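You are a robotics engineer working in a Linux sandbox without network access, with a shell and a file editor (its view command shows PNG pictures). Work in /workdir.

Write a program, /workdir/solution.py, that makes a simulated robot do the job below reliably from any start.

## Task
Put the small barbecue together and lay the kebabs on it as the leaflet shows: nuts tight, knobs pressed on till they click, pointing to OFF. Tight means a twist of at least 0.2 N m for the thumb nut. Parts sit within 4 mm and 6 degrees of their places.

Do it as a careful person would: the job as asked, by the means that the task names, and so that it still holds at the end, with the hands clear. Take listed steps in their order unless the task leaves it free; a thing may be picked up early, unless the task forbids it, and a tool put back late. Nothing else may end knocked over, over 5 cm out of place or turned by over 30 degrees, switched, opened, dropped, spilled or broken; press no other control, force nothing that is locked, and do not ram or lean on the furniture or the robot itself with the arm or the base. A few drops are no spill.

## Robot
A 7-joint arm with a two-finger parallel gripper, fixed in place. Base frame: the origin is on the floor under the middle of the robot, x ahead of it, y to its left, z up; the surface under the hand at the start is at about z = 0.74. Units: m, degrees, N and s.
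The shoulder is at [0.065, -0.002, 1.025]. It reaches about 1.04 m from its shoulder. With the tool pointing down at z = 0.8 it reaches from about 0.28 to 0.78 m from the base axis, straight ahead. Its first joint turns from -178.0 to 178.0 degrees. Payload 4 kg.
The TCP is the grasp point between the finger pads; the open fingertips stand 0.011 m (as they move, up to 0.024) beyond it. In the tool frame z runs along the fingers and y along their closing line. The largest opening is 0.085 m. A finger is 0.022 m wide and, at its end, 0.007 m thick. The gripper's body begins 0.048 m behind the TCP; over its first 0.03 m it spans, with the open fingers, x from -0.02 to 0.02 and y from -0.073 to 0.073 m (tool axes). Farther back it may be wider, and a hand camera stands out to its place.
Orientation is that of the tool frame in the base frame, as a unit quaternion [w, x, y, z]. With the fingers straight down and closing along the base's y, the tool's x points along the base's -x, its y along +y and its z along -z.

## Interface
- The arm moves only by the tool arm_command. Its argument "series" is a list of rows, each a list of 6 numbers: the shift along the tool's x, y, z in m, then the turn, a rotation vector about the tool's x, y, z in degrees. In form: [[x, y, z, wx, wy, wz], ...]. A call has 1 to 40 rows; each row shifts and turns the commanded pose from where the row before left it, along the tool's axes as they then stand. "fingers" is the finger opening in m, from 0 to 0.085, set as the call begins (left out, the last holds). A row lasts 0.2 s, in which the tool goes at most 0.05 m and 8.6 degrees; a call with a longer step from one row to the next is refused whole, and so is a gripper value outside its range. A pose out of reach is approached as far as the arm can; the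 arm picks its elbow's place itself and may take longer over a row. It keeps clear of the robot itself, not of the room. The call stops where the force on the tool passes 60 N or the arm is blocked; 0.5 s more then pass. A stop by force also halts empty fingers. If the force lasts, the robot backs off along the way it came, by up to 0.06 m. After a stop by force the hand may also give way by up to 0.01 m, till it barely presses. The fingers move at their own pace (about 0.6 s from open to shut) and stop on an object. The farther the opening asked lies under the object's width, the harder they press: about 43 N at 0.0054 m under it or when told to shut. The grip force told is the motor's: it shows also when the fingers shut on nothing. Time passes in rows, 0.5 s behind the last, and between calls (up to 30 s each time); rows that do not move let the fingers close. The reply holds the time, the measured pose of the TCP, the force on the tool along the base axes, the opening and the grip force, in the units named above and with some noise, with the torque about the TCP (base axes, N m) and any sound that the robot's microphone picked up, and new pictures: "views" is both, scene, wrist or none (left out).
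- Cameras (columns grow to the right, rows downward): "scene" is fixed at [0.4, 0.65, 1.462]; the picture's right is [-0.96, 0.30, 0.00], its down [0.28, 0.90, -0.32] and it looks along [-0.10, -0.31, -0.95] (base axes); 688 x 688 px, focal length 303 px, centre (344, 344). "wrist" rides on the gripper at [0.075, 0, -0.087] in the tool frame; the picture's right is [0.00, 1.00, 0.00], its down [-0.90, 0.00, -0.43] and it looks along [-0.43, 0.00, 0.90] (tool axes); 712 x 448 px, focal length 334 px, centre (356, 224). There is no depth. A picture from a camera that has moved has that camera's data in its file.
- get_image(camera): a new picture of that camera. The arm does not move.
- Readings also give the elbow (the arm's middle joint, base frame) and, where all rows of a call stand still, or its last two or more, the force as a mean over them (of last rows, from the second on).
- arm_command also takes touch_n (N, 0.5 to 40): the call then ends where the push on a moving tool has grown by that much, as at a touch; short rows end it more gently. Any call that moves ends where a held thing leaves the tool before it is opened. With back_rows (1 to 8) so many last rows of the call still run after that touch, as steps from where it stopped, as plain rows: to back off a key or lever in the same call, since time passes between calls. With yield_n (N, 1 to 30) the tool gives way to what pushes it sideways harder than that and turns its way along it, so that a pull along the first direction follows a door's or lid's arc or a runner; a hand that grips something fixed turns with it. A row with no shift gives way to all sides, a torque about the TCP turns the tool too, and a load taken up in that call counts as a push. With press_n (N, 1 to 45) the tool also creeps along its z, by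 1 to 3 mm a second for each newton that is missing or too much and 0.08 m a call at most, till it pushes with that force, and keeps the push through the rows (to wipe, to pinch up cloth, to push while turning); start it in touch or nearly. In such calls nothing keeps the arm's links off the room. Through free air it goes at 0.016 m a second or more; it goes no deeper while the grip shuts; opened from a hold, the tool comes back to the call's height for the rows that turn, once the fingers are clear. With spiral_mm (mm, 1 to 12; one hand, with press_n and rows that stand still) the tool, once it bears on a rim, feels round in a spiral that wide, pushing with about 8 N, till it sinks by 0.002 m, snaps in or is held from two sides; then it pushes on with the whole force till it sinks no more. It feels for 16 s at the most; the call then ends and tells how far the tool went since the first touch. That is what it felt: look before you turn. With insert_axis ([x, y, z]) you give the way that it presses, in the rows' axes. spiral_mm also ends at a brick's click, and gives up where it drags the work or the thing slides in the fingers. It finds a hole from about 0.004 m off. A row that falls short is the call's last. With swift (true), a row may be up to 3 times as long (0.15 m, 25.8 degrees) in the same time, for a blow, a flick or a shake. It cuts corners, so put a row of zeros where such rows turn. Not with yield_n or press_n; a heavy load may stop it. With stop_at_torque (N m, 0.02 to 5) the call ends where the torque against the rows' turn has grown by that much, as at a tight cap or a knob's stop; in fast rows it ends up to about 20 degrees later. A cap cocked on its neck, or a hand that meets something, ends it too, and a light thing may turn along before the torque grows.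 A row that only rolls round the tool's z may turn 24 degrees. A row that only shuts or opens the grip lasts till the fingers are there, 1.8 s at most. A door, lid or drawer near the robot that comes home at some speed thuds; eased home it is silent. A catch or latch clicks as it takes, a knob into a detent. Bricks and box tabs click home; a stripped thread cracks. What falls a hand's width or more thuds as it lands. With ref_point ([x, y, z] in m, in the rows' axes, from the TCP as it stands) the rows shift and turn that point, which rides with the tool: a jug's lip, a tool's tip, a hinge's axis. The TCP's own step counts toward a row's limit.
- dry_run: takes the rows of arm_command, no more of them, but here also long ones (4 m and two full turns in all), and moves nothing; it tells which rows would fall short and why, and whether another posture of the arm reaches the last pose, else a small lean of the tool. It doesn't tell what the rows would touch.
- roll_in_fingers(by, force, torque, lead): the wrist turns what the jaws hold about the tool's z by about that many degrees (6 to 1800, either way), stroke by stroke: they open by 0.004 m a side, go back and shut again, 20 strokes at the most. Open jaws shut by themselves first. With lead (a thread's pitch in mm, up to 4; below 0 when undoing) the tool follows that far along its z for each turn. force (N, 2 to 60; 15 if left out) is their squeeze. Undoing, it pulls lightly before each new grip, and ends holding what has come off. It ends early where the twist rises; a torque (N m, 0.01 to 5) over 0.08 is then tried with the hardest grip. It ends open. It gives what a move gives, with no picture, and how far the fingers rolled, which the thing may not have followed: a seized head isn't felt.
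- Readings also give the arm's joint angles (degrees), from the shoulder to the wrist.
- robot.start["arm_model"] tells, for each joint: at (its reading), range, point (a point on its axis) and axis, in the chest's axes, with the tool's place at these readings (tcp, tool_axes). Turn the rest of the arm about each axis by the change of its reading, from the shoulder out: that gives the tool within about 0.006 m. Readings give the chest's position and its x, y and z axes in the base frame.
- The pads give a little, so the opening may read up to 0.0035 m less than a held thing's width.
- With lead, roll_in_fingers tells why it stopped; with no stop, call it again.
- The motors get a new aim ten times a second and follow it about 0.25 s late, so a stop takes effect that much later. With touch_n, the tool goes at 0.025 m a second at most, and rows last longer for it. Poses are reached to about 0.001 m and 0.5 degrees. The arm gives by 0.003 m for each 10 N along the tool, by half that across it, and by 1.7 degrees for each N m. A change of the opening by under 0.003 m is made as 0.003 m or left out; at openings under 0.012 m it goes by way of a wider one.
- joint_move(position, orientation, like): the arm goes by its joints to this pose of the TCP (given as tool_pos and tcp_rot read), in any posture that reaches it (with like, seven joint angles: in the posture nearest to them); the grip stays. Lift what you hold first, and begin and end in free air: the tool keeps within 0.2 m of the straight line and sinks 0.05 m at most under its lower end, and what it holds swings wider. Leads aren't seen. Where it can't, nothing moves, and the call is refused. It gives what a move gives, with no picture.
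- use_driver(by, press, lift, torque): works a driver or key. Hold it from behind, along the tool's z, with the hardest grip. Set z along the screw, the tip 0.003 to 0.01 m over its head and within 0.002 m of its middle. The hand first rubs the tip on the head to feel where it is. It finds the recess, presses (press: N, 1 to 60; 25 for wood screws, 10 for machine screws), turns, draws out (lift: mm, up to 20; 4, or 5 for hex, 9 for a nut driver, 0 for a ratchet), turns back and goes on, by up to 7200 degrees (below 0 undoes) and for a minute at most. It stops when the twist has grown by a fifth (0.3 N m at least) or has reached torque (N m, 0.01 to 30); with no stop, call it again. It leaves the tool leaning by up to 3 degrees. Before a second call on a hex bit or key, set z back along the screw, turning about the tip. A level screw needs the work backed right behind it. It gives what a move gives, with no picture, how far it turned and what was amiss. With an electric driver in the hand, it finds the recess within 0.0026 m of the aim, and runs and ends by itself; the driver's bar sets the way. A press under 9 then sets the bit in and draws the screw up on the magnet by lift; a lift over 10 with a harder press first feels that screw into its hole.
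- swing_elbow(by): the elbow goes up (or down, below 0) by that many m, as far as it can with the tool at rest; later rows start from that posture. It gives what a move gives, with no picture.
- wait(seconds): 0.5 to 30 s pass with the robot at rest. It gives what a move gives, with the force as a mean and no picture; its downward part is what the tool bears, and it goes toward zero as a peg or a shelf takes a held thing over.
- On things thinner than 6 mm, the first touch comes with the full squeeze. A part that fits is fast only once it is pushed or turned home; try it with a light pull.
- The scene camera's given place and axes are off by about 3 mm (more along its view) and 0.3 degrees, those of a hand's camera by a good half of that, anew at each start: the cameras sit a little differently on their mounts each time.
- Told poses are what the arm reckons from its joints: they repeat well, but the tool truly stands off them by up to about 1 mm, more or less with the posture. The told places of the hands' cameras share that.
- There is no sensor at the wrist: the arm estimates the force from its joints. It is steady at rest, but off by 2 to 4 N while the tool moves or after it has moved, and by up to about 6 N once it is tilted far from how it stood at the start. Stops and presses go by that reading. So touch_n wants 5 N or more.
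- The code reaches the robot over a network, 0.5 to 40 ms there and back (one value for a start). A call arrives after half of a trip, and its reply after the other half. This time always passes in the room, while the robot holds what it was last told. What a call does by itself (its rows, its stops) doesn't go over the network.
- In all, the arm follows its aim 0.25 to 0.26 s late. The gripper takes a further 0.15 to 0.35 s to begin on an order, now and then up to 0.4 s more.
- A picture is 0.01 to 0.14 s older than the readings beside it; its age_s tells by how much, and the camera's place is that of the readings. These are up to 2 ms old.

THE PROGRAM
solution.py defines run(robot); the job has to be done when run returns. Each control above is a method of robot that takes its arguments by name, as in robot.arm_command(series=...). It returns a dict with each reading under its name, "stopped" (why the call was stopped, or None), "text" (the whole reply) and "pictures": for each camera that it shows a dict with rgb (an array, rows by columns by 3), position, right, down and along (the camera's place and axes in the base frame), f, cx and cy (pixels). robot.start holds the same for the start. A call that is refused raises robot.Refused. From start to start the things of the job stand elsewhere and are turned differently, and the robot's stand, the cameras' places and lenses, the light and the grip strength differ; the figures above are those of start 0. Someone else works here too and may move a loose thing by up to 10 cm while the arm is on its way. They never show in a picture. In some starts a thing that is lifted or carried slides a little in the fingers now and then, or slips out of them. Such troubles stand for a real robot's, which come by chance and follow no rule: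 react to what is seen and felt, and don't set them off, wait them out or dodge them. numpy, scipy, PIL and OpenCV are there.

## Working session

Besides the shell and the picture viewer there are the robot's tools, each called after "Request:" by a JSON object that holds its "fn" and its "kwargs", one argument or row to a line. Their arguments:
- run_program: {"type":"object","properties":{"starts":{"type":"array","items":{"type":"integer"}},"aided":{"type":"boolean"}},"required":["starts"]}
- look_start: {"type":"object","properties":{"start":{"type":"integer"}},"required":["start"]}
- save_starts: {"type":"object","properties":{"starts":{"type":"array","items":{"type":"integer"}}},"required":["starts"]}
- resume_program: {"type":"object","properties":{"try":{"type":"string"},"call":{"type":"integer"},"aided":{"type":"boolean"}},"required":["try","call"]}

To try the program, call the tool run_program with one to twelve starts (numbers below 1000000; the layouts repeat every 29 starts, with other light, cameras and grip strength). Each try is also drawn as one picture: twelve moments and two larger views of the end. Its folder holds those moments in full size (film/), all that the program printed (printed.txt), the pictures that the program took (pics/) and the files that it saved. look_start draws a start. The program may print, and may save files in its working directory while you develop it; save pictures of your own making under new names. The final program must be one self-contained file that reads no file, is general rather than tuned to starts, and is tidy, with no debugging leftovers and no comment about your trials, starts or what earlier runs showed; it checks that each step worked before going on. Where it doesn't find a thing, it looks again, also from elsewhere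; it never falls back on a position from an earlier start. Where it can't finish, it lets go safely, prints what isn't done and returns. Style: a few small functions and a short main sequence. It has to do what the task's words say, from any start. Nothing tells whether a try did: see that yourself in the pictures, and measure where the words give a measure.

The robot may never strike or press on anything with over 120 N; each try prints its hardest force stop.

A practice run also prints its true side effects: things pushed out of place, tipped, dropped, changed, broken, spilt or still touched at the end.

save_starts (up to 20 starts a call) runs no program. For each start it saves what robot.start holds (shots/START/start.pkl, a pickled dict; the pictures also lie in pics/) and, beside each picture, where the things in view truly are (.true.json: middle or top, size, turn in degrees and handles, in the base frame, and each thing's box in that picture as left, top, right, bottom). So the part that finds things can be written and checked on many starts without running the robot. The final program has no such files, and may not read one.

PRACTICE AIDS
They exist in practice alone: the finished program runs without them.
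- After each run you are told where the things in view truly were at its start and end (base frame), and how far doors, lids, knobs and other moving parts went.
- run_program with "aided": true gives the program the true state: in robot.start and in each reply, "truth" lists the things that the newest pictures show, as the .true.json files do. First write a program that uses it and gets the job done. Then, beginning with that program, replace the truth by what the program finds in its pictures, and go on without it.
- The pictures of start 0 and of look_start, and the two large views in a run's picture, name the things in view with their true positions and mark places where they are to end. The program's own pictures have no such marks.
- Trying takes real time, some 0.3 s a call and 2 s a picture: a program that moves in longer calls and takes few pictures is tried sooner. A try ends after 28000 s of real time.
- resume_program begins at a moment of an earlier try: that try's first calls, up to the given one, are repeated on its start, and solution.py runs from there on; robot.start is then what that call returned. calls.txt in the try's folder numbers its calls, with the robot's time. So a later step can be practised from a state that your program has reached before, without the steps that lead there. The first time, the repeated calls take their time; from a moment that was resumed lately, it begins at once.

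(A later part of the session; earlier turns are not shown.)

```bash
cd /workdir && cat src/c_vision.py src/d_plan.py
```

```text
# ---------------------------------------------------------------- seeing

TABLE_TINT = np.array([0.63, 1.0, 0.95], np.float32)
BINS = 8


class View:
    """A picture with its camera's pose, and the colours and edges found in it."""

    def __init__(self, picture, tool=None, mount=None, gap=None):
        self.picture, self.tool, self.gap = picture, tool, gap
        self.rgb = np.asarray(picture["rgb"], np.float32)[..., :3]
        self.focal, self.centre = picture["f"], np.array([picture["cx"], picture["cy"]]) - 0.5
        self.size = np.array(self.rgb.shape[1::-1])
        self.camera = camera_pose(picture) if tool is None else tool @ mount

    def pixels(self, seen):
        """Where points given in the camera's frame lie in the picture."""
        return seen[..., :2] * (self.focal / np.maximum(seen[..., 2:], 1e-3)) + self.centre

    def look_up(self, seen):
        """The row and column of each point, and whether the picture shows that pixel."""
        spot = np.clip(self.pixels(seen) + 0.5, 0, self.size - 1).astype(int)
        return spot[..., 1], spot[..., 0], self.shown[spot[..., 1], spot[..., 0]]

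    def colour_at(self, points, colour):
        row, column, shown = self.look_up(carry(inverse(self.camera), points))
        return self.colours[colour, row, column] * shown

    @cached_property
    def shown(self):
        """The pixels that the hand's own fingers leave free."""
        mask = np.zeros(self.rgb.shape[:2], np.uint8)
        mask[2:-2, 2:-2] = 1
        for box in hand(self.gap).boxes[:8] if self.tool is not None else ():
            corners = self.pixels(carry(inverse(self.camera) @ self.tool, grid(*box.T)))
            cv2.fillConvexPoly(mask, cv2.convexHull(corners.round().astype(np.int32)), 0)
        return cv2.erode(mask, np.ones((3, 3))).astype(bool)

    @cached_property
    def colours(self):
        """How much each pixel has of each of the COLOURS, with the table as the white balance."""
        rgb = cv2.GaussianBlur(self.rgb, (0, 0), 0.7) + 4
        r, g, b = rgb[::4, ::4].reshape(-1, 3).T
        teal = (g > 1.25 * r) & (b > 1.15 * r) & (g > 60)
        level = 130
        if teal.mean() > 0.03:
            tint = np.median(np.c_[r, g, b][teal], axis=0)
            level = tint[1]
            rgb *= np.clip(TABLE_TINT * level / tint, 0.92, 1.08)
        r, g, b = np.moveaxis(rgb, 2, 0)
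        cool, warm, hue = (g - r) / g, (r - b) / r, (g - b) / np.maximum(r - b, 1)
        grey = ramp(cool, 0.24, 0.14) * ramp(warm, 0.33, 0.22) * ramp(b / g, 0.62, 0.72)
        strong, bright = ramp(warm, 0.22, 0.38), ramp(np.maximum(r, g) / level, 0.6, 0.8)
        return np.stack([ramp(cool, 0.14, 0.24) * ramp(b / g, 0.65, 0.8) * ramp(g / level, 0.3, 0.5),
                         grey * bright,
                         grey * (1 - bright),
                         strong * ramp(hue, 0.45, 0.6) * ramp(cool, 0.3, 0.15),
                         strong * ramp(hue, 0.3, 0.18),
                         strong * ramp(hue, 0.2, 0.32) * ramp(hue, 0.8, 0.66),
                         ramp(cool, 0.1, 0.25) * ramp(b / g, 0.8, 0.62)])

    @cached_property
    def tones(self):
        return cv2.GaussianBlur(np.sqrt(self.rgb + 10), (0, 0), 0.8)

    @cached_property
    def edge_distance(self):
        """For each of the BINS directions, each pixel's distance to an edge that runs so."""
        slopes = np.stack([cv2.Sobel(self.tones, cv2.CV_32F, *order) for order in ((1, 0), (0, 1))])
        channel = (slopes ** 2).sum(axis=0).argmax(axis=2)
        dx, dy = np.take_along_axis(slopes, channel[None, ..., None], axis=3)[..., 0]
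        edge = cv2.Canny(*((100 * d).astype(np.int16) for d in (dx, dy)), 60, 120, L2gradient=True) > 0
        way = np.arctan2(dx, -dy) * BINS / np.pi
        return np.stack([cv2.distanceTransform(np.uint8(~(edge & (abs(wrap(way - k, BINS)) < 1.1))),
                                               cv2.DIST_L2, 3) for k in range(BINS)])


def camera_pose(picture):
    pose = frame(*picture["position"])
    axes = np.column_stack([picture[axis] for axis in ("right", "down", "along")])
    pose[:3, :3] = Rotation.from_matrix(axes).as_matrix()
    return pose


def unhidden(view, points, things):
    """Which of the points none of the things hides."""
    free = np.ones(len(points), bool)
    for thing in things:
        start = carry(inverse(thing.pose), points)
        way = carry(inverse(thing.pose), view.camera[:3, 3]) - start + 1e-9
        for low, high in thing.shape.boxes:
            a, b = (low + 0.001 - start) / way, (high - 0.001 - start) / way
            enter, leave = np.minimum(a, b).max(axis=1), np.maximum(a, b).min(axis=1)
            free &= (enter > leave) | (leave < 0)
    return free


def share_shown(view, thing, hiders):
    points = carry(thing.pose, thing.shape.spots[:, :3])
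    return (view.look_up(carry(inverse(view.camera), points))[2] & unhidden(view, points, hiders)).mean()


def edges_seen(placed, edges):
    """Edge points and a point a little along each, in the camera's frame, and which face it."""
    turn = np.swapaxes(placed[..., :3, :3], -1, -2)
    points, along = carry(placed, edges[:, :3]), edges[:, 3:6] @ turn
    facing = ((edges[:, 6:9] @ turn) * points).sum(axis=-1) < 0
    across = np.cross(along, points)
    points = points + edges[:, 9:] * across / (np.linalg.norm(across, axis=-1, keepdims=True) + 1e-9)
    return points, points + 0.001 * along, facing


def colour_score(view, spots, seen, least=0.3):
    """How well the spots shown (counted as the least share of all or more) have their colours."""
    row, column, shown = view.look_up(seen)
    has, weight = view.colours[spots[:, 3].astype(int), row, column], abs(spots[:, 4])
    agrees = np.where(spots[:, 4] > 0, has - 0.5, 0.5 - has) * shown
    return 0.5 + agrees @ weight / np.maximum(shown @ weight, least * weight.sum())


def edge_score(view, edges, placed, slack):
    """The share of the visible edge points that have an edge within the slack (m)."""
    points, ahead, facing = edges_seen(placed, edges)
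    row, column, shown = view.look_up(points)
    step = view.pixels(ahead) - view.pixels(points)
    way = np.round(np.arctan2(step[..., 1], step[..., 0]) * BINS / np.pi).astype(int) % BINS
    reach = 1.5 + slack * view.focal / np.maximum(points[..., 2], 0.05)
    near = np.exp(-(view.edge_distance[way, row, column] / reach) ** 2)
    shown &= facing
    return (near * shown).sum(axis=-1) / np.maximum(shown.sum(axis=-1), 0.2 * len(edges))


def rater(view, shape, pose, hiders):
    """A function that gives the colour and edge scores of a shape at poses near this one."""
    spots, edges = (rows[unhidden(view, carry(pose, rows[:, :3]), hiders)] for rows in (shape.spots, shape.edges))

    def rate(poses, slack=0.0003):
        if len(spots) < 4 or len(edges) < 8:
            return np.zeros((2, len(poses)))
        placed = inverse(view.camera) @ poses
        return np.array([colour_score(view, spots, carry(placed, spots[:, :3])),
                         edge_score(view, edges, placed, slack)])
    return rate


def search(view, shape, pose, spread, hiders=(), count=200):
    """The best pose around a guess; spread tells how far to try each of its six numbers."""
    rate, chance = rater(view, shape, pose, hiders), np.random.default_rng(0)
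    best, scale = np.zeros((1, 6)), 1.0
    size = np.linalg.norm(spread[:3]) + np.radians(spread[3:].max()) * abs(shape.edges[:, :3]).mean()
    for _ in range(5):
        trials = best[chance.integers(len(best), size=count)] + chance.normal(size=(count, 6)) * spread * scale
        trials = np.vstack([best, trials])
        scores = rate(pose @ frames(trials), 0.35 * size * scale).sum(axis=0)
        scores -= 0.004 * ((trials / np.maximum(spread, 1e-9)) ** 2).sum(axis=1)
        best, scale = trials[np.argsort(-scores)[:8]], 0.5 * scale
    return best[0]


def edge_matches(view, shape, pose, reach, hiders=()):
    """Model edge points with the picture's edge found across each: point, normal and weight."""
    points, ahead, facing = edges_seen(inverse(view.camera) @ pose, shape.edges)
    keep = facing & view.look_up(points)[2] & unhidden(view, carry(view.camera, points), hiders)
    if not keep.any():
        return shape.edges[:0], np.zeros((0, 2)), np.zeros((0, 2)), np.zeros(0)
    pixel = view.pixels(points[keep])
    normal = (view.pixels(ahead[keep]) - pixel)[:, ::-1] * (1, -1)
    normal /= np.linalg.norm(normal, axis=1, keepdims=True) + 1e-9
    steps = np.arange(-reach - 1, reach + 1.1, 0.5)
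    line = (pixel[:, None] + normal[:, None] * steps[:, None]).astype(np.float32)
    profile = cv2.remap(view.tones, line[..., 0], line[..., 1], cv2.INTER_CUBIC)
    slope, steps = np.linalg.norm(profile[:, 2:] - profile[:, :-2], axis=2), steps[2:-2]
    before, at, after = slope[:, :-2], slope[:, 1:-1], slope[:, 2:]
    merit = ((at >= before) & (at > after)) * np.tanh(at / 0.6) / (1 + (steps / reach) ** 2)
    index = np.arange(len(merit)), merit.argmax(axis=1)
    bend = np.minimum(before[index] - 2 * at[index] + after[index], -1e-6)
    offset = steps[index[1]] + np.clip(0.25 * (before[index] - after[index]) / bend, -0.5, 0.5)
    weight = ramp(at[index], 0.15, 0.5) * (merit[index] > 0)
    return shape.edges[keep], pixel + normal * offset[:, None], normal, weight


def misfit(view, placed, matches):
    edges, found, normal, weight = matches
    return ((view.pixels(edges_seen(placed, edges)[0]) - found) * normal).sum(axis=1) * weight


def solve(residuals, spread, start, softness):
    """The numbers that make the residuals (pixels) small while they stay within their spread."""
    free = spread > 0

    def expand(values):
        full = np.zeros(len(spread))
        full[free] = values * spread[free]
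        return full

    def cost(values):
        errors = residuals(expand(values))
        return np.r_[softness * np.sign(errors) * np.sqrt(np.log1p((errors / softness) ** 2)), values]

    return expand(least_squares(cost, start[free] / spread[free], method="lm", max_nfev=100, xtol=1e-3).x)


def fit(view, shape, pose, spread, hiders=()):
    """The pose near the given one at which the shape suits the picture, and how well (0 to 1)."""
    spread, placed = np.array(spread, float), inverse(view.camera) @ pose
    change = search(view, shape, pose, spread, hiders)
    for reach in (4, 2.5):
        matches = edge_matches(view, shape, pose @ frame(*change), reach, hiders)
        change = solve(lambda c: misfit(view, placed @ frame(*c), matches), spread, change, reach / 3)
    pose = pose @ frame(*change)
    colour, edges = rater(view, shape, pose, hiders)(pose[None])[:, 0]
    return pose, np.sqrt(max(0, 2 * colour - 1) * edges)


def flat(shift, turn):
    """The spread of a thing that lies on a level surface."""
    return np.array([shift, shift, 0, 0, 0, turn])


def proposals(view, shape, places, headings, count):
    """The poses, from all places and headings, at which the shape's colours agree best."""
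    seen = carry(inverse(view.camera), places).astype(np.float32)
    if not len(seen):
        return []
    scores = np.array([colour_score(view, shape.spots, seen[:, None] + np.float32(
        carry(frame(rz=turn), shape.spots[:, :3]) @ view.camera[:3, :3]), 0.9) for turn in headings])
    best, found = scores.max(axis=0), []
    while len(found) < count and best.max() > 0.66:
        index = best.argmax()
        found.append(frame(*places[index], rz=headings[scores[:, index].argmax()]))
        offset = abs(carry(inverse(found[-1]), places))
        best[(offset[:, :2] < np.maximum(0.6 * abs(shape.hull[:, :2]).max(axis=0), 0.02)).all(axis=1)] = 0
    return found


# ---------------------------------------------------------------- reaching and keeping clear

SHOULDER = np.array([0.06, 0.0, 1.025])
WRIST_BACK, NEAREST, FARTHEST = 0.3095, 0.255, 0.725
FACE_DOWN = frame(rx=180)


def azimuth(point):
    return np.degrees(np.arctan2(point[1] - SHOULDER[1], point[0] - SHOULDER[0]))


def from_polar(angle, radius, height, side_lean, lean, twist):
    """A tool pose told about the first joint; the twist is close to the last joint's angle."""
    return (frame(*SHOULDER[:2], rz=angle) @ frame(radius, 0, height, side_lean, lean)
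            @ frame(rz=twist) @ FACE_DOWN)


def to_polar(pose):
    angle = azimuth(pose[:3, 3])
    local = inverse(frame(*SHOULDER[:2], rz=angle)) @ pose @ FACE_DOWN
    swing = np.cross(UP, local[:3, 2])
    swing *= slant(local) / (np.linalg.norm(swing) + 1e-12)
    return np.array([angle, local[0, 3], local[2, 3], *swing[:2], heading(frame(0, 0, 0, *-swing) @ local)])


def wrist_offset(pose):
    return pose[:3, 3] - WRIST_BACK * pose[:3, 2] - SHOULDER


def in_reach(pose):
    return NEAREST <= np.linalg.norm(wrist_offset(pose)) <= FARTHEST and abs(to_polar(pose)[5]) < 160


def into_reach(pose):
    """The pose, drawn toward the robot or away from it as far as the arm's length asks."""
    wrist = wrist_offset(pose)
    radius = np.hypot(*wrist[:2])
    limits = np.sqrt(np.maximum(np.square([NEAREST, FARTHEST]) - wrist[2] ** 2, 0.15 ** 2))
    return shifted(pose, (*wrist[:2] * (np.clip(radius, *limits) / radius - 1), 0))


def clearance(points, things, enough=0.03):
    """How far the points stay from the things' boxes, counted up to what is enough."""
    for thing in things:
        local, boxes = carry(inverse(thing.pose), points), np.array(thing.shape.boxes)
        near = (local > boxes[:, 0].min(axis=0) - enough) & (local < boxes[:, 1].max(axis=0) + enough)
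        local = local[near.all(axis=1), None]
        outside = np.maximum(np.maximum(boxes[:, 0] - local, local - boxes[:, 1]), 0)
        enough = np.linalg.norm(outside, axis=2).min(initial=enough)
    return enough


def between(a, b, step, turn):
    """The tool's poses from one set of polar numbers to another."""
    change = abs(b - a)
    length = np.hypot(np.radians(change[0]) * max(a[1], b[1]), np.hypot(*change[1:3]))
    count = 1 + int(max(length / step, (abs(b - a)[[0, 5]].sum() + np.hypot(*change[3:5])) / turn))
    return [into_reach(from_polar(*a + (b - a) * k / count)) for k in range(1, count + 1)]


def route(start, goal, body, things, floor):
    """The lowest free way for the body (points in the tool's frame): up, round and down."""
    def free(poses, margin):
        return all(clearance(points, things, margin) >= margin and points[:, 2].min() > TABLE_Z + margin
                   for points in (carry(pose, body) for pose in poses))

    lowest = max(floor, min(start[2], goal[2]))
    for rise, radius in sorted(product(np.arange(0, 0.4, 0.02), (1, 0.55, 0.45, 0.35)),
                               key=lambda way: way[0] + 0.1 * (1 - way[1])):
        corners = np.array([start, start, start, goal, goal, goal])
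        corners[1:5, 2] = np.maximum(corners[1:5, 2], lowest + rise)
        corners[2:4, 1] = np.minimum(corners[2:4, 1], radius)
        legs = [between(a, b, 0.03, 6) if abs(a - b).max() > 1e-6 else []
                for a, b in zip(corners, corners[1:])]
        if free(sum(legs[1:4], []), 0.018) and free(legs[0][1:] + legs[4][:-1], 0.002):
            return sum(legs, [])
    raise Setback("no free way for the hand")


def viewpoint(target, turn, lean, distance, mount):
    """The tool pose, with this heading and lean, whose camera looks at the target."""
    pose = frame(*target, rz=turn) @ frame(ry=-lean) @ FACE_DOWN
    return into_reach(pose @ frame(*-carry(mount, (0, 0, distance))))


@dataclass
class Hold:
    """How a kind of part is taken."""
    width: float                        # what the opening reads with the part in the jaws
    opening: float                      # to come down round it
    tip_height: float                   # of the fingertips over the part's underside
    along: tuple = (0,)                 # places along the part, the best first
    turns: tuple = (0, 180)


ALL_ROUND = tuple(range(0, 360, 10))
HOLDS = {
    BURNER: Hold(0.018, 0.036, 0.003, (0, -0.02, 0.02, -0.04, 0.04)),
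    COVER: Hold(0.05, 0.066, 0.0035, (0, -0.02, 0.02, -0.04, 0.04, -0.06, 0.06)),
    RAIL: Hold(0.004, 0.022, 0.0085, (0, -0.05, 0.05, -0.085, 0.085)),
    NUT: Hold(0.026, 0.04, 0.004, turns=ALL_ROUND),
    KNOB: Hold(0.032, 0.046, 0.004, turns=ALL_ROUND),
    LAMB: Hold(0.017, 0.035, 0.0036, (-0.09,)),
    CHICKEN: Hold(0.017, 0.035, 0.0036, (-0.09,)),
}


@cache
def grasps(shape):
    """The tool's poses in a part's frame that grip it, each with its cost, the best first."""
    hold, found = HOLDS[shape], []
    pad = fingertip(hold.width) - 0.011
    for x, turn, lean, roll in product(hold.along, hold.turns, range(-48, 49, 6), (0, -8, 8)):
        if roll == 0 or hold.turns != ALL_ROUND:
            pose = frame(rz=turn) @ frame(rx=roll) @ frame(ry=lean) @ FACE_DOWN @ frame(z=-pad)
            tips = carry(pose, grid(span(0.009), span(hold.opening / 2 + 0.007), fingertip(hold.width)))
            cost = abs(x - hold.along[0]) / 0.025 + abs(lean) / 12 + (lean / 30) ** 2 + abs(roll)
            found.append((cost, shifted(pose, (x, 0, hold.tip_height - tips[:, 2].min()))))
    return sorted(found, key=lambda grasp: grasp[0])


def likenesses(shape, pose):
    """The poses in which a shape looks as it does in this one."""
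    return [pose @ frame(rz=turn) for turn in range(0, 360, max(shape.period, 30))]


def effort(tool, lift, gap, things):
    """How awkward it is to come down to a tool pose from the lift above it; inf if it can't be."""
    if not (in_reach(tool) and in_reach(shifted(tool, lift * UP))):
        return np.inf
    room = clearance(carry(tool, hand(gap).hull), things, 0.012)
    return np.inf if room < 0.003 else 3 * ramp(room, 0.012, 0.003) + (to_polar(tool)[5] / 120) ** 2
```

```bash
cd /workdir && cat src/e_arm.py src/f_world.py
```

```text
# ---------------------------------------------------------------- the arm

REST = [0.0] * 6


class Arm:
    """Moves the tool to poses, works the jaws and takes pictures."""

    def __init__(self, robot):
        self.robot, self.reply = robot, robot.start
        self.aim = self.pose
        self.told_mount = self.mount = inverse(self.pose) @ camera_pose(robot.start["pictures"]["wrist"])

    @property
    def pose(self):
        pose = frame(*self.reply["tool_pos"])
        pose[:3, :3] = Rotation.from_quat(np.roll(self.reply["tcp_rot"], -1)).as_matrix()
        return pose

    @property
    def gap(self):
        return self.reply["finger_gap"]

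    @property
    def polar(self):
        values, last_joint = to_polar(self.aim), self.reply["joint angles"][6]
        values[5] = last_joint + wrap(values[5] - last_joint)
        return values

    def follow(self, poses, **options):
        """Runs through the poses, a row for each; tells whether the arm got through them."""
        for first in range(0, len(poses), 39):
            stretch = [self.aim, *poses[first:first + 39]]
            rows = [numbers(inverse(a) @ b).tolist() for a, b in zip(stretch, stretch[1:])]
            self.reply = self.robot.arm_command(series=rows + [REST], **options)
            if self.reply["stopped"]:
                self.aim = self.pose
                return False
            self.aim = stretch[-1] @ frame(*numbers(inverse(stretch[-1]) @ self.pose) / 2)
        return True

    def move(self, goal, step=0.015, **options):
        """Goes straight to a pose."""
        change = numbers(inverse(self.aim) @ goal)
        count = 1 + int(max(np.linalg.norm(change[:3]) / step, np.linalg.norm(change[3:]) / 4))
        return self.follow([self.aim @ frame(*change * k / count) for k in range(1, count + 1)], **options)

    def settle(self, goal):
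        """Goes to a pose nearby as exactly as the arm can."""
        for _ in range(3):
            self.move(goal)
            if apart(self.pose, goal) < 0.0005 and abs(numbers(inverse(goal) @ self.pose)[3:]).max() < 0.3:
                return

    def rise(self, height, step=0.015):
        return self.move(into_reach(shifted(self.pose, height * UP)), step)

    def jaws(self, opening):
        self.reply = self.robot.arm_command(series=[REST] * 5, fingers=float(opening))

    def press(self, force, rows=5, **options):
        """Pushes straight down, then takes the pose reached as the aim."""
        self.reply = self.robot.arm_command(series=[REST] * rows, press_n=force,
                                            insert_axis=(-self.pose[2, :3]).tolist(), **options)
        self.aim = self.pose

    def look(self):
        picture = self.robot.get_image(camera="wrist")["pictures"]["wrist"]
        return View(picture, camera_pose(picture) @ inverse(self.told_mount), self.mount, self.gap)

    def overlook(self):
        return View(self.robot.get_image(camera="scene")["pictures"]["scene"])


# ---------------------------------------------------------------- what lies where

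CONVINCING, PLAUSIBLE = 0.62, 0.45


def table_places(step):
    places = grid(np.arange(-0.6, 1.1, step), np.arange(-1, 1, step), TABLE_Z)
    radius = np.linalg.norm(places[:, :2] - SHOULDER[:2], axis=1)
    return places[(radius > 0.17) & (radius < 1.0) & (abs(azimuth(places.T)) < 150)]


def best_fit(view, shape, guesses, spread):
    """The guess that suits the picture best once it is fitted, if it convinces."""
    fits = [fit(view, shape, guess, spread, [Thing(shape, guess)] * (shape is BARBECUE)) for guess in guesses]
    pose, quality = max(fits, key=lambda result: result[1], default=(None, 0))
    return Thing(shape, pose) if quality > 0.55 else None


def spot_barbecue(view):
    return best_fit(view, BARBECUE, proposals(view, BARBECUE, table_places(0.015), np.arange(-120, 121, 5), 4),
                    flat(0.008, 3))


def spot_leaflet(view, barbecue):
    places = carry(barbecue, grid(np.arange(0.12, 0.45, 0.008), np.arange(-0.3, 0.3, 0.008), 0))
    return best_fit(view, LEAFLET, proposals(view, LEAFLET, places, heading(barbecue) + np.arange(-45, 46, 3), 2),
                    flat(0.008, 3))


def calibrate(views, barbecue, mount):
    """The hand camera's true mount and the barbecue's pose, from views of it from several sides."""
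    def placed(view, change):
        return inverse(view.tool @ mount @ frame(*change[:6])) @ barbecue @ frame(*change[6:])

    hiders, change = [Thing(BARBECUE, barbecue)], np.zeros(12)
    spread = np.array([0.003, 0.003, 0.003, 0.4, 0.4, 0.4, 0.01, 0.01, 0.0005, 0, 0, 2])
    fits = [(view, *fit(view, BARBECUE, barbecue, (0.005, 0.005, 0.003, 0.2, 0.2, 1), hiders)) for view in views]
    poses = {view: pose for view, pose, quality in fits if quality > PLAUSIBLE}
    if len(poses) < 4:
        raise Setback("the barbecue is not seen from enough sides")
    for reach in (3, 2.5, 2):
        matches = {view: edge_matches(view, BARBECUE, pose, reach, hiders) for view, pose in poses.items()}
        change = solve(lambda c: np.concatenate([misfit(view, placed(view, c), matches[view]) for view in poses]),
                       spread, change, reach / 3)
        poses = {view: view.camera @ placed(view, change) for view in poses}
    return mount @ frame(*change[:6]), barbecue @ frame(*change[6:])


class World:
    """The barbecue, what is fixed on or by it, and the loose things as last seen."""

    def __init__(self):
        self.barbecue, self.fixed, self.loose, self.surveys = None, [], [], []

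    def things(self, but=None):
        return [thing for thing in self.fixed + self.loose if thing is not but]

    def barbecue_in(self, view, held=()):
        """The barbecue's pose as this picture has it, which takes out the arm's own small errors."""
        return fit(view, BARBECUE, self.barbecue, (0.0007, 0.0007, 0.0003, 0, 0, 0.1), [*self.fixed, *held])[0]

    def update(self, view, shapes=()):
        """Measures the loose things in view again, forgets those gone and looks for new ones."""
        for thing in list(self.loose):
            hiders = self.things(but=thing)
            shown, distance = share_shown(view, thing, hiders), apart(view.camera, thing.pose)
            if shown > 0.4 and distance < thing.seen_from + 0.08:
                pose, quality = fit(view, thing.shape, thing.pose, self.spread(thing.shape), hiders)
                if quality > PLAUSIBLE:
                    thing.pose, thing.seen_from = pose, distance
                elif shown > 0.6:
                    self.loose.remove(thing)
                    shapes = (*shapes, thing.shape)
        for shape in LOOSE:
            if shape in shapes:
                self.discover(view, shape)

    @staticmethod
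    def spread(shape):
        return flat(0.004, {NUT: 0, KNOB: 15}.get(shape, 2.5))

    def discover(self, view, shape):
        on_tray = shape in (LAMB, CHICKEN)
        places = table_places(0.012 if shape is TRAY else 0.005) + 0.004 * on_tray * UP
        own = shape.spots[shape.spots[:, 4] > 0][0]
        lit = sum(view.colour_at(places + (x, y, own[2]), int(own[3])) for x, y in ring(0.009, 0)[:, :2])
        places = places[lit > 1.5]
        others = [thing for thing in self.things() if not (on_tray and thing.shape is TRAY)]
        places = places[unhidden(view, places + 0.0015 * UP, self.fixed if shape is TRAY else others)]
        step = {NUT: 360, KNOB: 30}.get(shape, 4)
        for guess in proposals(view, shape, places, np.arange(0, max(shape.period, step), step), 6):
            pose, quality = fit(view, shape, guess, self.spread(shape), self.things())
            thing = Thing(shape, pose, apart(view.camera, pose))
            if quality > CONVINCING and self.may_lie_there(view, thing):
                self.loose.append(thing)

    def may_lie_there(self, view, thing):
        """Whether a thing just seen is mostly in view, on the table and not in another."""
        others = [other for other in self.things() if (other.shape is TRAY) == (thing.shape is TRAY)]
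        hull = thing.shape.hull
        around = carry(thing.pose, hull[hull[:, 2] == 0] * (1 + 0.015 / abs(hull).max(axis=0)))
        return (share_shown(view, thing, others) > 0.75
                and clearance(carry(thing.pose, 0.5 * hull + 0.004 * UP), others) > 0
                and (thing.shape in (LAMB, CHICKEN) or view.colour_at(around, TABLE).mean() > 0.3))

    def on_table(self, points):
        """Whether the table was seen bare at each of the points."""
        return np.any([view.colour_at(points, TABLE) > 0.5 for view in self.surveys], axis=0).all()
```

```bash
cd /workdir && cat src/g_job.py; cat mk.py hook.py dev.py tl.py
```

```text
# ---------------------------------------------------------------- the job

@dataclass(eq=False)
class Step:
    shape: Shape
    where: str
    seat: np.ndarray                    # in the barbecue's frame
    hover: float                        # how far over the seat the part is lined up


NUT_TRAVEL, THREAD_PITCH_MM, NUT_TORQUE = 0.006, 1.0, 0.3
STEPS = [
    *(Step(BURNER, where, frame(0, y, 0.026), 0.067) for where, y in BAYS.items()),
    *(Step(COVER, where, frame(0, y, 0.0505), 0.043) for where, y in BAYS.items()),
    *(Step(RAIL, where, frame(x, 0, RIM, rz=90), 0.026) for where, x in RAILS.items()),
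    *(Step(NUT, f"{row} {side}", frame(x, y, 0.095), 0.014)
      for (row, x), (side, y) in product(RAILS.items(), STUDS.items())),
    *(Step(KNOB, where, frame(STEM_X, y, 0.0425), 0.018) for where, y in BAYS.items()),
    Step(LAMB, "outer left", frame(-0.034, 0.075, 0.092), 0.02),
    Step(LAMB, "inner left", frame(-0.034, 0.025, 0.092), 0.02),
    Step(CHICKEN, "inner right", frame(-0.034, -0.025, 0.092), 0.02),
    Step(CHICKEN, "outer right", frame(-0.034, -0.075, 0.092), 0.02),
]
SAFE_HEIGHT, CLOSE_LIFT, DETOUR = 1.07, 0.045, 30


class Fitter:
    """Finds the parts, takes them and fits them."""

    def __init__(self, robot):
        self.arm, self.world = Arm(robot), World()
        self.held = None                # the thing in the jaws, with its pose in the tool's frame

    # ---- getting about and looking round

    def travel(self, goal, floor=0.0):
        body = hand(self.arm.gap).hull
        if self.held:
            body = np.vstack([body, carry(self.held.pose, self.held.shape.hull)])
        if not self.arm.follow(route(self.arm.polar, to_polar(goal), body, self.world.things(), floor)):
            raise Setback(self.arm.reply["stopped"])

    def look_from(self, pose):
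        self.travel(into_reach(pose), SAFE_HEIGHT)
        return self.arm.look()

    def lookouts(self, places):
        """Views from high over places (x, y, lean) in the barbecue's frame."""
        for x, y, lean in places:
            pose = self.world.barbecue @ frame(x, y, SAFE_HEIGHT - TABLE_Z, ry=-lean) @ FACE_DOWN
            yield self.look_from(pose)

    def find_barbecue(self):
        found, start = spot_barbecue(self.arm.overlook()), self.arm.polar[0]
        for turn in (0, 40, 80, -40, -80):
            if not found:
                view = self.look_from(from_polar(start + turn, 0.45, SAFE_HEIGHT, 0, -25, 0))
                found = spot_barbecue(view) or spot_barbecue(self.arm.overlook())
        if not found:
            raise Setback("no barbecue in sight")
        return found.pose

    def get_bearings(self):
        """Finds the barbecue, the leaflet and the parts, and the camera's true place on the hand."""
        world, arm = self.world, self.arm
        world.barbecue = self.find_barbecue()
        views = list(self.lookouts([(-0.12, 0.38, 5), (-0.12, 0.38, 35), (-0.12, -0.38, 35), (-0.12, -0.38, 5),
                                    (-0.12, 0, 5), (-0.05, 0, 32)]))
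        leaflets = (spot_leaflet(view, world.barbecue) for view in reversed(views))
        leaflet = next(filter(None, leaflets), None) or spot_leaflet(arm.overlook(), world.barbecue)
        if not leaflet:
            raise Setback("no leaflet in sight")
        world.fixed = [Thing(BARBECUE, world.barbecue), leaflet]
        middle = carry(world.barbecue, (-0.03, 0, 0.06))
        for turn, distance in ((-100, 0.27), (0, 0.22), (100, 0.27)):
            self.travel(viewpoint(middle, azimuth(middle) + turn, 12, distance, arm.mount))
            views.append(arm.look())
        arm.mount, world.barbecue = calibrate(views, world.barbecue, arm.mount)
        world.fixed[0].pose = world.barbecue
        world.surveys = [View(view.picture, view.tool, arm.mount, view.gap) for view in views]
        for view in world.surveys:
            world.update(view, LOOSE)

    def find(self, step):
        """The part for a step that is easiest to take, with its grasp; looks round if none is known."""
        views = self.lookouts([(x, y, lean) for x, lean in ((-0.1, 25), (0.08, 25), (-0.2, 8))
                               for y in (0, 0.25, 0.5, -0.25, -0.5)])
        while True:
            choices = [(*self.best_grasp(thing, step), thing) for thing in self.world.loose
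                       if thing.shape is step.shape]
            cost, grasp, thing = min(choices, key=lambda choice: choice[0], default=(np.inf, None, None))
            if cost < np.inf:
                return thing, grasp
            view = next(views, None)
            if view is None:
                raise Setback("none found that the hand can take")
            self.world.update(view, LOOSE)

    # ---- choosing how to hold

    def best_seat(self, step, grasp, but=None):
        """The effort of fitting a part held so, and the seat's pose that goes with it."""
        things, opening = self.world.things(but), HOLDS[step.shape].opening
        return min(((effort(self.world.barbecue @ seat @ grasp, step.hover, opening, things), seat)
                    for seat in likenesses(step.shape, step.seat)), key=lambda choice: choice[0])

    def best_grasp(self, thing, step):
        """The cheapest grasp; one that needs setting the part down again costs a DETOUR."""
        best, things = (np.inf, None), [*self.world.things(but=thing), thing]
        for cost, grasp in grasps(thing.shape):
            if cost < best[0]:
                cost += effort(thing.pose @ grasp, CLOSE_LIFT, HOLDS[thing.shape].opening, things)
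            if cost < best[0]:
                cost += min(self.best_seat(step, grasp, but=thing)[0], DETOUR)
            if cost < best[0]:
                best = cost, grasp
        return best

    # ---- taking and letting go

    def pick(self, step):
        arm, hold = self.arm, HOLDS[step.shape]
        thing, grasp = self.find(step)
        self.travel(into_reach(shifted(thing.pose @ grasp, 0.14 * UP)))
        self.world.update(arm.look(), [step.shape])
        thing, grasp = self.find(step)
        arm.jaws(hold.opening)
        self.travel(shifted(thing.pose @ grasp, CLOSE_LIFT * UP))
        expected = thing.pose
        self.world.update(arm.look())
        if thing not in self.world.loose or apart(thing.pose, expected) > 0.008:
            raise Setback("it is no longer where it was")
        arm.settle(shifted(thing.pose @ grasp, 0.03 * UP))
        if not arm.move(thing.pose @ grasp, 0.005, touch_n=10):
            raise Setback("the fingers met something on their way down")
        self.grip(step.shape)
        if not self.holds(step.shape) or arm.gap > hold.width + 0.003:
            raise Setback("the jaws did not get it")
        self.world.loose.remove(thing)
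        self.held = Thing(step.shape, inverse(arm.pose) @ thing.pose)
        self.held.pose = inverse(grasp)
        arm.rise(0.02, 0.005)
        self.inspect()

    def grip(self, shape):
        """Shuts the jaws; a kebab gets the lightest squeeze that carries it."""
        if shape not in (LAMB, CHICKEN):
            return self.arm.jaws(0)
        for opening in (0.015, 0.0138, 0.0126):
            self.arm.jaws(HOLDS[shape].width + 0.006)
            self.arm.jaws(opening)
            if self.arm.reply["grip_force"] > 11.5:
                return

    def holds(self, shape):
        return self.arm.reply["grip_force"] > 4 and self.arm.gap > HOLDS[shape].width - 0.003

    def inspect(self):
        """Takes a picture and measures how the held part sits in the jaws now."""
        held = self.held
        if not self.holds(held.shape):
            raise Setback("it slipped out of the jaws")
        view, spin = self.arm.look(), {NUT: 0, KNOB: 10}.get(held.shape, 0.2)
        grasp = inverse(held.pose)
        steady, slid = (fit(view, held.shape.alone, view.tool @ held.pose, spread)
                        for spread in ((0.002, 0.0005, 0.0007, 0.5, 0.7, spin),
                                       (0.006, 0.002, 0.005, 3, 8, 2 * spin)))
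        pose, quality = slid if slid[1] > steady[1] + 0.05 else steady
        if quality > PLAUSIBLE:
            held.pose = inverse(view.tool) @ pose
        return view

    def release(self, shape):
        """Opens the jaws and takes the hand up and away."""
        self.held = None
        self.arm.jaws(HOLDS[shape].opening)
        self.arm.rise(0.08)
        self.arm.jaws(OPEN)

    def set_down(self, step):
        """Lays the held part on a free spot from which it can be taken straight to its seat."""
        shape, grasp, things = self.held.shape, inverse(self.held.pose), self.world.things()
        now = self.arm.pose @ self.held.pose
        poses = [frame(*place, rz=turn) for place in table_places(0.03) for turn in range(0, 360, 20)
                 if 0.3 < np.linalg.norm(place[:2] - SHOULDER[:2]) < 0.65]
        poses.sort(key=lambda pose: apart(pose, now) + abs(wrap(heading(pose) - heading(now))) / 900)
        footprint = grid(*(span(half + 0.02, 4) for half in shape.hull.max(axis=0)[:2]), 0)
        for pose in poses:
            if (clearance(carry(pose, shape.hull), things) >= 0.03 and self.world.on_table(carry(pose, footprint))
                    and effort(pose @ grasp, CLOSE_LIFT, HOLDS[shape].opening, things) < 3
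                    and self.best_grasp(Thing(shape, pose), step)[0] < 5):
                self.travel(shifted(pose @ grasp, 0.03 * UP))
                self.inspect()
                self.arm.move(shifted(pose, 0.015 * UP) @ inverse(self.held.pose))
                self.lower(0.015)
                self.release(shape)
                self.world.loose.append(Thing(shape, pose))
                return
        raise Setback("no free spot to set it down")

    # ---- fitting

    def line_up(self, step, seat):
        """Brings the held part exactly over its seat; gives the seat's pose as seen from there."""
        arm, held = self.arm, self.held
        self.travel(into_reach(shifted(self.world.barbecue @ seat, (step.hover + 0.03) * UP) @ inverse(held.pose)))
        for _ in range(5):
            view = self.inspect()
            part = view.tool @ held.pose
            target = self.world.barbecue_in(view, [Thing(held.shape, part)]) @ seat
            hover = shifted(target, step.hover * UP)
            error = numbers(inverse(hover) @ part)
            if (abs(error) < (0.0006, 0.0006, 0.003, 1.5, 1.5, 1.5 if held.shape in (NUT, KNOB) else 0.25)).all():
                break
            if self.best_seat(step, inverse(held.pose))[0] == np.inf:
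                raise Setback("it has slid too far in the jaws")
            arm.move(hover @ inverse(part) @ arm.aim)
        return target

    def lower(self, depth):
        self.arm.move(shifted(self.arm.aim, -(depth + 0.001) * UP), 0.004, touch_n=8)

    def height_over(self, target):
        return (self.arm.pose @ self.held.pose)[2, 3] - target[2, 3]

    def insert(self, target):
        """Lowers the held part into its seat, and feels for the way in if it catches."""
        self.lower(self.height_over(target))
        if self.height_over(target) > 0.004 and self.held.shape in (RAIL, NUT, KNOB):
            self.arm.press(8, spiral_mm=3)
        if self.height_over(target) > 0.004 or not self.holds(self.held.shape):
            raise Setback("it does not go into its seat")

    def click_on(self):
        for force in (12, 18, 24):
            self.arm.press(force, 8)
            if "snap" in self.arm.reply["text"]:
                return
        raise Setback("the knob does not click")

    def screw_down(self, target):
        """Runs the nut down its stud until it is tight."""
        arm = self.arm
        self.held = None
        arm.jaws(HOLDS[NUT].opening)
        for lean in range(0, 20, 2):
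            pose = frame(*carry(target, (0, 0, 0.01)), rz=azimuth(target[:3, 3])) @ frame(ry=-lean) @ FACE_DOWN
            pose = pose @ frame(z=-0.018)
            if in_reach(pose):
                break
        start, goal = arm.polar, to_polar(pose)
        arm.follow(between(start, goal, 0.01, 6))
        arm.settle(pose)
        for _ in range(8):
            arm.reply = arm.robot.roll_in_fingers(by=1800, force=15, torque=NUT_TORQUE, lead=THREAD_PITCH_MM)
            arm.aim = arm.pose
            if "rose to the torque" in arm.reply["text"]:
                return
        raise Setback("the nut does not get tight")

    def confirm(self, step, seat):
        """Checks in a picture that the part sits in its seat."""
        view = self.arm.look()
        target = self.world.barbecue_in(view) @ seat
        spin = {NUT: 0, KNOB: 8}.get(step.shape, 1)
        pose, quality = fit(view, step.shape.alone, target, (0.002, 0.002, 0.0015, 1, 1, spin), self.world.fixed)
        error = abs(numbers(inverse(target) @ pose))
        if quality < PLAUSIBLE:
            raise Setback("it is not seen in its seat")
        if np.linalg.norm(error[:3]) > 0.0035 or error[3:].max() > 4:
            self.world.loose.append(Thing(step.shape, pose))
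            raise Setback("it sits askew")
        self.world.fixed.append(Thing(step.shape, self.world.barbecue @ seat))

    def attempt(self, step):
        if not self.held:
            self.pick(step)
        cost, seat = self.best_seat(step, inverse(self.held.pose))
        if cost == np.inf:
            self.set_down(step)
            return self.attempt(step)
        target = self.line_up(step, seat)
        self.insert(target)
        if step.shape is KNOB:
            self.click_on()
        if step.shape is NUT:
            self.screw_down(target)
            seat = shifted(seat, -NUT_TRAVEL * UP)
        self.release(step.shape)
        self.confirm(step, seat)

    def recover(self, step):
        """Gets the hand free after a setback, and sees what has become of the part."""
        if self.held and self.holds(step.shape):
            self.arm.rise(0.03)
        else:
            self.release(step.shape)
            self.world.update(self.arm.look(), [step.shape])

    def do(self, step):
        for _ in range(8):
            try:
                return self.attempt(step)
            except Setback as setback:
                print(f"{step.shape.name}, {step.where}: {setback}")
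                self.recover(step)
        raise Setback(f"the {step.where} {step.shape.name} could not be fitted")

    def withdraw(self):
        self.arm.rise(max(0.0, SAFE_HEIGHT - self.arm.pose[2, 3]))


def run(robot):
    fitter, open_steps = Fitter(robot), list(STEPS)
    try:
        fitter.get_bearings()
        while open_steps:
            fitter.do(open_steps[0])
            open_steps.pop(0)
    except Setback as setback:
        print(f"Stopped: {setback}. Not done:", ", ".join(f"{s.where} {s.shape.name}" for s in open_steps))
    fitter.withdraw()
import sys,glob
s=''.join(open(f).read() for f in sorted(glob.glob('/workdir/src/*.py')))
if sys.argv[1]!='final': s+=open('/workdir/hook.py').read()+'\n'+'\n'.join(sys.argv[2:])+'\n'
open('/workdir/solution.py','w').write(s); compile(s,'s','exec'); print(len(s.splitlines()))


# ======================= development hooks (not part of the final program)
import pickle as _pk, time as _tm, traceback as _tb
_LOG = open("log.txt", "w")
_state = {"n": 0, "f": None}
def _t(): return _state["f"].arm.reply["time"]
def _log(*a): print(f"{_t():7.1f}", *a, file=_LOG, flush=True)
def _mm(p): return (numbers(p) * [1e3, 1e3, 1e3, 1, 1, 1]).round(1).tolist()
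_KEYS = ('time','tool_pos','tcp_rot','force','mean force','ft_torque','finger_gap','grip_force','joint angles','elbow','chest position','chest axes')
class _Robot:
    def __init__(s, r): s._r, s.start, s.Refused, s.calls = r, r.start, r.Refused, 0
    def __getattr__(s, name):
        def call(**kw):
            r = getattr(s._r, name)(**kw); s.calls += 1
            if name != "get_image":
                extra = [l for l in r["text"].split("\n") if l.split(":")[0] not in _KEYS and not l.startswith("joints allow")]
                o = {k: v for k, v in kw.items() if k not in ("series", "insert_axis")}
                print(f"{r['time']:7.1f}   #{s.calls} {name[:4]} {len(kw.get('series', ()))} {o} p{r['tool_pos']} F{r['force']} g{r['finger_gap']}/{r['grip_force']} j{r['joint angles']}", *extra, file=_LOG, flush=True)
            else: _state["n"] = s.calls
            return r
        return call
_fit, _FITS, _VIEWS = fit, [], {}
def fit(view, shape, pose, spread, hiders=()):
    p, q = _fit(view, shape, pose, spread, hiders)
    _FITS.append((getattr(view, "n", -1), shape.name, inverse(view.camera) @ p, q, np.array(spread), inverse(view.camera) @ pose))
    if _state.get("say"): _log("     fit", getattr(view, "n", -1), shape.name, _mm(inverse(pose) @ p), round(q, 2))
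    return p, q
_init = View.__init__
def _vinit(s, picture, tool=None, mount=None, gap=None):
    _init(s, picture, tool, mount, gap); s.n = picture.setdefault("n", _state["n"]); _VIEWS[s.n] = dict(tool=tool, mount=mount, gap=gap)
View.__init__ = _vinit
def _wrap(cls, name, after=None, say=False):
    f = getattr(cls, name)
    def g(s, *a, **k):
        _log(name, *[f"{x.where} {x.shape.name}" for x in a if isinstance(x, Step)]); old = _state.get("say"); _state["say"] = say
        try: r = f(s, *a, **k)
        except Setback as e: _log("SETBACK in", name, e); raise
        finally: _state["say"] = old
        if after: after(s, r, *a)
        return r
    setattr(cls, name, g)
def _dump(f):
    w = f.world
    _pk.dump(dict(mount=f.arm.mount, told=f.arm.told_mount, barbecue=w.barbecue, fixed=[(t.shape.name, t.pose) for t in w.fixed], loose=[(t.shape.name, t.pose) for t in w.loose], fits=_FITS, views=_VIEWS, first=_state.get("first")), open("state.pkl", "wb"))
def _bear(f, r):
    _state["first"] = [(t.shape.name, t.pose) for t in f.world.things()]
    _log("mount", _mm(inverse(f.arm.told_mount) @ f.arm.mount), "bbq", _mm(f.world.barbecue), [sum(t.shape is s for t in f.world.loose) for s in LOOSE]); _dump(f)
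_wrap(Fitter, "get_bearings", _bear)
_wrap(Fitter, "find", lambda f, r, st: _log("  found", _mm(r[0].pose), "grasp", _mm(r[1] @ FACE_DOWN)))
for _n in ("pick", "set_down", "recover", "click_on", "screw_down"): _wrap(Fitter, _n)
for _n in ("inspect", "line_up", "confirm"): _wrap(Fitter, _n, say=True)
_wrap(Fitter, "insert", lambda f, r, t: _log("  left", _mm(inverse(t) @ f.arm.pose @ f.held.pose)))
_wrap(Fitter, "do", lambda f, r, st: _dump(f))
_finit = Fitter.__init__
def _fi(s, robot): _finit(s, robot); _state["f"] = s
Fitter.__init__ = _fi
_run = run
def run(robot):
    t0 = _tm.time()
    try: _run(_Robot(robot))
    except Exception: print(_tb.format_exc()[-900:])
    _dump(_state["f"]); print("sim", _t(), "real", round(_tm.time() - t0))
import glob,time,types,sys
from tl import load,sheet,crop,pickle,json
def build(upto='y'): return ''.join(open(f).read() for f in sorted(glob.glob('/workdir/src/*.py')) if f.split('/')[-1][0]<=upto)
open('/workdir/core.py','w').write(build())
from core import *
MOUNT0=frame(.07547,.00025,-.08815)@frame(ry=-25.5)@frame(rz=90)
def draw(view,items,k=1,spots=False):
    im=cv2.resize(view.rgb.astype(np.uint8),None,fx=k,fy=k,interpolation=cv2.INTER_CUBIC)
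    for sh,pose,*lab in items:
        pl=inverse(view.camera)@pose; p,a,f=edges_seen(pl,sh.edges)
        for u in view.pixels(p[f&view.look_up(p)[2]]): cv2.circle(im,tuple((((u+.5)*k-.5)*16).astype(int)),12,(255,0,255),-1,shift=4)
        if lab: cv2.putText(im,str(lab[0]),tuple((view.pixels(pl[:3,3]).clip(-999,9999)*k).astype(int)+5),0,.4,(255,255,0))
    return im
BYNAME={s.name:s for s in LOOSE}
def true_thing(t):
    s=BYNAME[t['name']]; yaw=t['yaw']+(0 if s is RAIL else 90)
    return Thing(s,frame(*t['centre'][:2],t['foot_top_z'][0],rz=yaw))
import pickle, json, numpy as np, cv2
def load(i):
    d=pickle.load(open(f'/workdir/shots/{i}/start.pkl','rb'))
    t=json.load(open(f'/workdir/shots/{i}/pics/000_scene.true.json'))['things']
    return d,t
def proj(p,P):
    d=np.asarray(P,float)-np.asarray(p['position'])
    z=d@np.asarray(p['along'])
    return np.stack([p['cx']+p['f']*(d@np.asarray(p['right']))/z,p['cy']+p['f']*(d@np.asarray(p['down']))/z],-1)
def ortho(p,x0,x1,y0,y1,z,res):
    xs=np.arange(x1,x0,-res); ys=np.arange(y1,y0,-res)
    X,Y=np.meshgrid(xs,ys,indexing='ij')
    uv=proj(p,np.stack([X,Y,np.full_like(X,z)],-1)).astype(np.float32)
    return cv2.remap(p['rgb'],uv[...,0]-.5,uv[...,1]-.5,cv2.INTER_CUBIC)
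def shots(run): return pickle.load(open(f'/workdir/runs/{run}/shots.pkl','rb'))
def sheet(ims,name,cols=2,scale=1,labels=None):
    out=[]
    for k,im in enumerate(ims):
        im=cv2.resize(np.ascontiguousarray(im[...,::-1]),None,fx=scale,fy=scale,interpolation=cv2.INTER_CUBIC if scale>=1 else cv2.INTER_AREA)
        cv2.putText(im,str(labels[k] if labels is not None else k),(4,18),0,.6,(0,255,255),2); out.append(im)
    while len(out)%cols: out.append(out[0]*0)
    cv2.imwrite(f'/workdir/v/{name}.png',np.vstack([np.hstack(out[k:k+cols]) for k in range(0,len(out),cols)]))
def ray(p,u,v):
    r=np.array(p['along'])+np.array(p['right'])*(u-p['cx'])/p['f']+np.array(p['down'])*(v-p['cy'])/p['f']
    return r/np.linalg.norm(r)
def tri(obs):
    A=np.zeros((3,3));b=np.zeros(3)
    for p,u,v in obs:
        r=ray(p,u,v);M=np.eye(3)-np.outer(r,r);A+=M;b+=M@np.array(p['position'])
    X=np.linalg.solve(A,b)
    return X,[np.round(proj(p,X)-(u,v),1).tolist() for p,u,v in obs]
def crop(p,u,v,w,h,k):
    im=p['rgb'] if isinstance(p,dict) else p
    M=np.array([[1/k,0,u-w/2-.5+.5/k],[0,1/k,v-h/2-.5+.5/k]])
    return cv2.warpAffine(im,M,(w*k,h*k),flags=cv2.INTER_CUBIC|cv2.WARP_INVERSE_MAP)
```

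```bash
cd /workdir; cat t3.py t4.py; ls runs; ls runs/010_start0 runs/010_start12; nproc; free -m
```

```text
from dev import *
B=pickle.load(open('B.pkl','rb'))
ids=[int(a) for a in sys.argv[1:]] or range(29)
for i in ids:
    d,t=load(i); t0=time.time()
    f=Fitter(types.SimpleNamespace(start=d)); w=f.world; w.barbecue=B[i][0]; w.fixed=[Thing(BARBECUE,B[i][0])]
    if i not in (4,24,26): w.fixed.append(Thing(LEAFLET,B[i][1]))
    w.loose=[true_thing(x) for x in t if x['name'] in BYNAME]
    K=[x.pose for x in w.loose if x.shape in (LAMB,CHICKEN)]
    if len(K)==4: p=K[0].copy(); p[:3,3]=np.mean([k[:3,3] for k in K],0)-.004*UP; w.loose.append(Thing(TRAY,p))
    o=[]
    for st in STEPS:
        c=[(*f.best_grasp(x,st),x) for x in w.loose if x.shape is st.shape]
        if c:
            cost,g,x=min(c,key=lambda c:c[0]); w.loose.remove(x)
            if cost>3: o.append(f"{st.shape.name[:5]} r{np.hypot(*(x.pose[:2,3]-SHOULDER[:2])):.2f} c{cost:.1f}"+(f" x{g[0,3]:.2f} l{slant(g):.0f}"+('R' if abs(g[2,1])>.05 else '') if g is not None else ''))
        w.fixed.append(Thing(st.shape,w.barbecue@st.seat))
    print(i,round(time.time()-t0,1),' | '.join(o))
from dev import *
B=pickle.load(open('B.pkl','rb'))
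out=[]; ids=[int(a) for a in sys.argv[1:]]
for i in ids:
    d,t=load(i); b=B[i][0]; T=[Thing(BARBECUE,b)]+[true_thing(x) for x in t if x['name'] in BYNAME]
    if i not in (4,24,26): T.append(Thing(LEAFLET,B[i][1]))
    K=[x.pose for x in T if x.shape in (LAMB,CHICKEN)]
    if len(K)==4: p=K[0].copy(); p[:3,3]=np.mean([k[:3,3] for k in K],0)-.004*UP; T.append(Thing(TRAY,p))
    im=np.full((460,900,3),255,np.uint8); px=lambda P:(np.array([450,260])-carry(inverse(b),P)[...,[1,0]]*700).astype(np.int32)
    for x in T:
        for box in x.shape.boxes: cv2.polylines(im,[cv2.convexHull(px(carry(x.pose,grid(*box.T))))],True,{NUT:(200,150,0),KNOB:(255,0,0),BURNER:(200,150,0)}.get(x.shape,(0,0,0)),1)
    for r in (.25,.72,.8,.9): cv2.circle(im,tuple(map(int,px(SHOULDER))),int(r*700),(0,160,255),1)
    out.append(im)
sheet(out,'a',2,1,ids)
003_start0
004_start0
005_start0
006_start0
007_start0
008_start0
009_start0
009_start3
009_start5
009_start9
010_start0
010_start11
010_start12
010_start14
010_start15
010_start16
010_start18
010_start24
010_start25
010_start26
010_start27
010_start9
runs/010_start0:
calls.txt
film
film.png
log.txt
pics
printed.txt
solution.py
state.pkl

runs/010_start12:
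calls.txt
film
film.png
log.txt
pics
printed.txt
solution.py
state.pkl
2
               total        used        free      shared  buff/cache   available
Mem:            3984         346        3532          13         323        3638
Swap:              0           0           0
```

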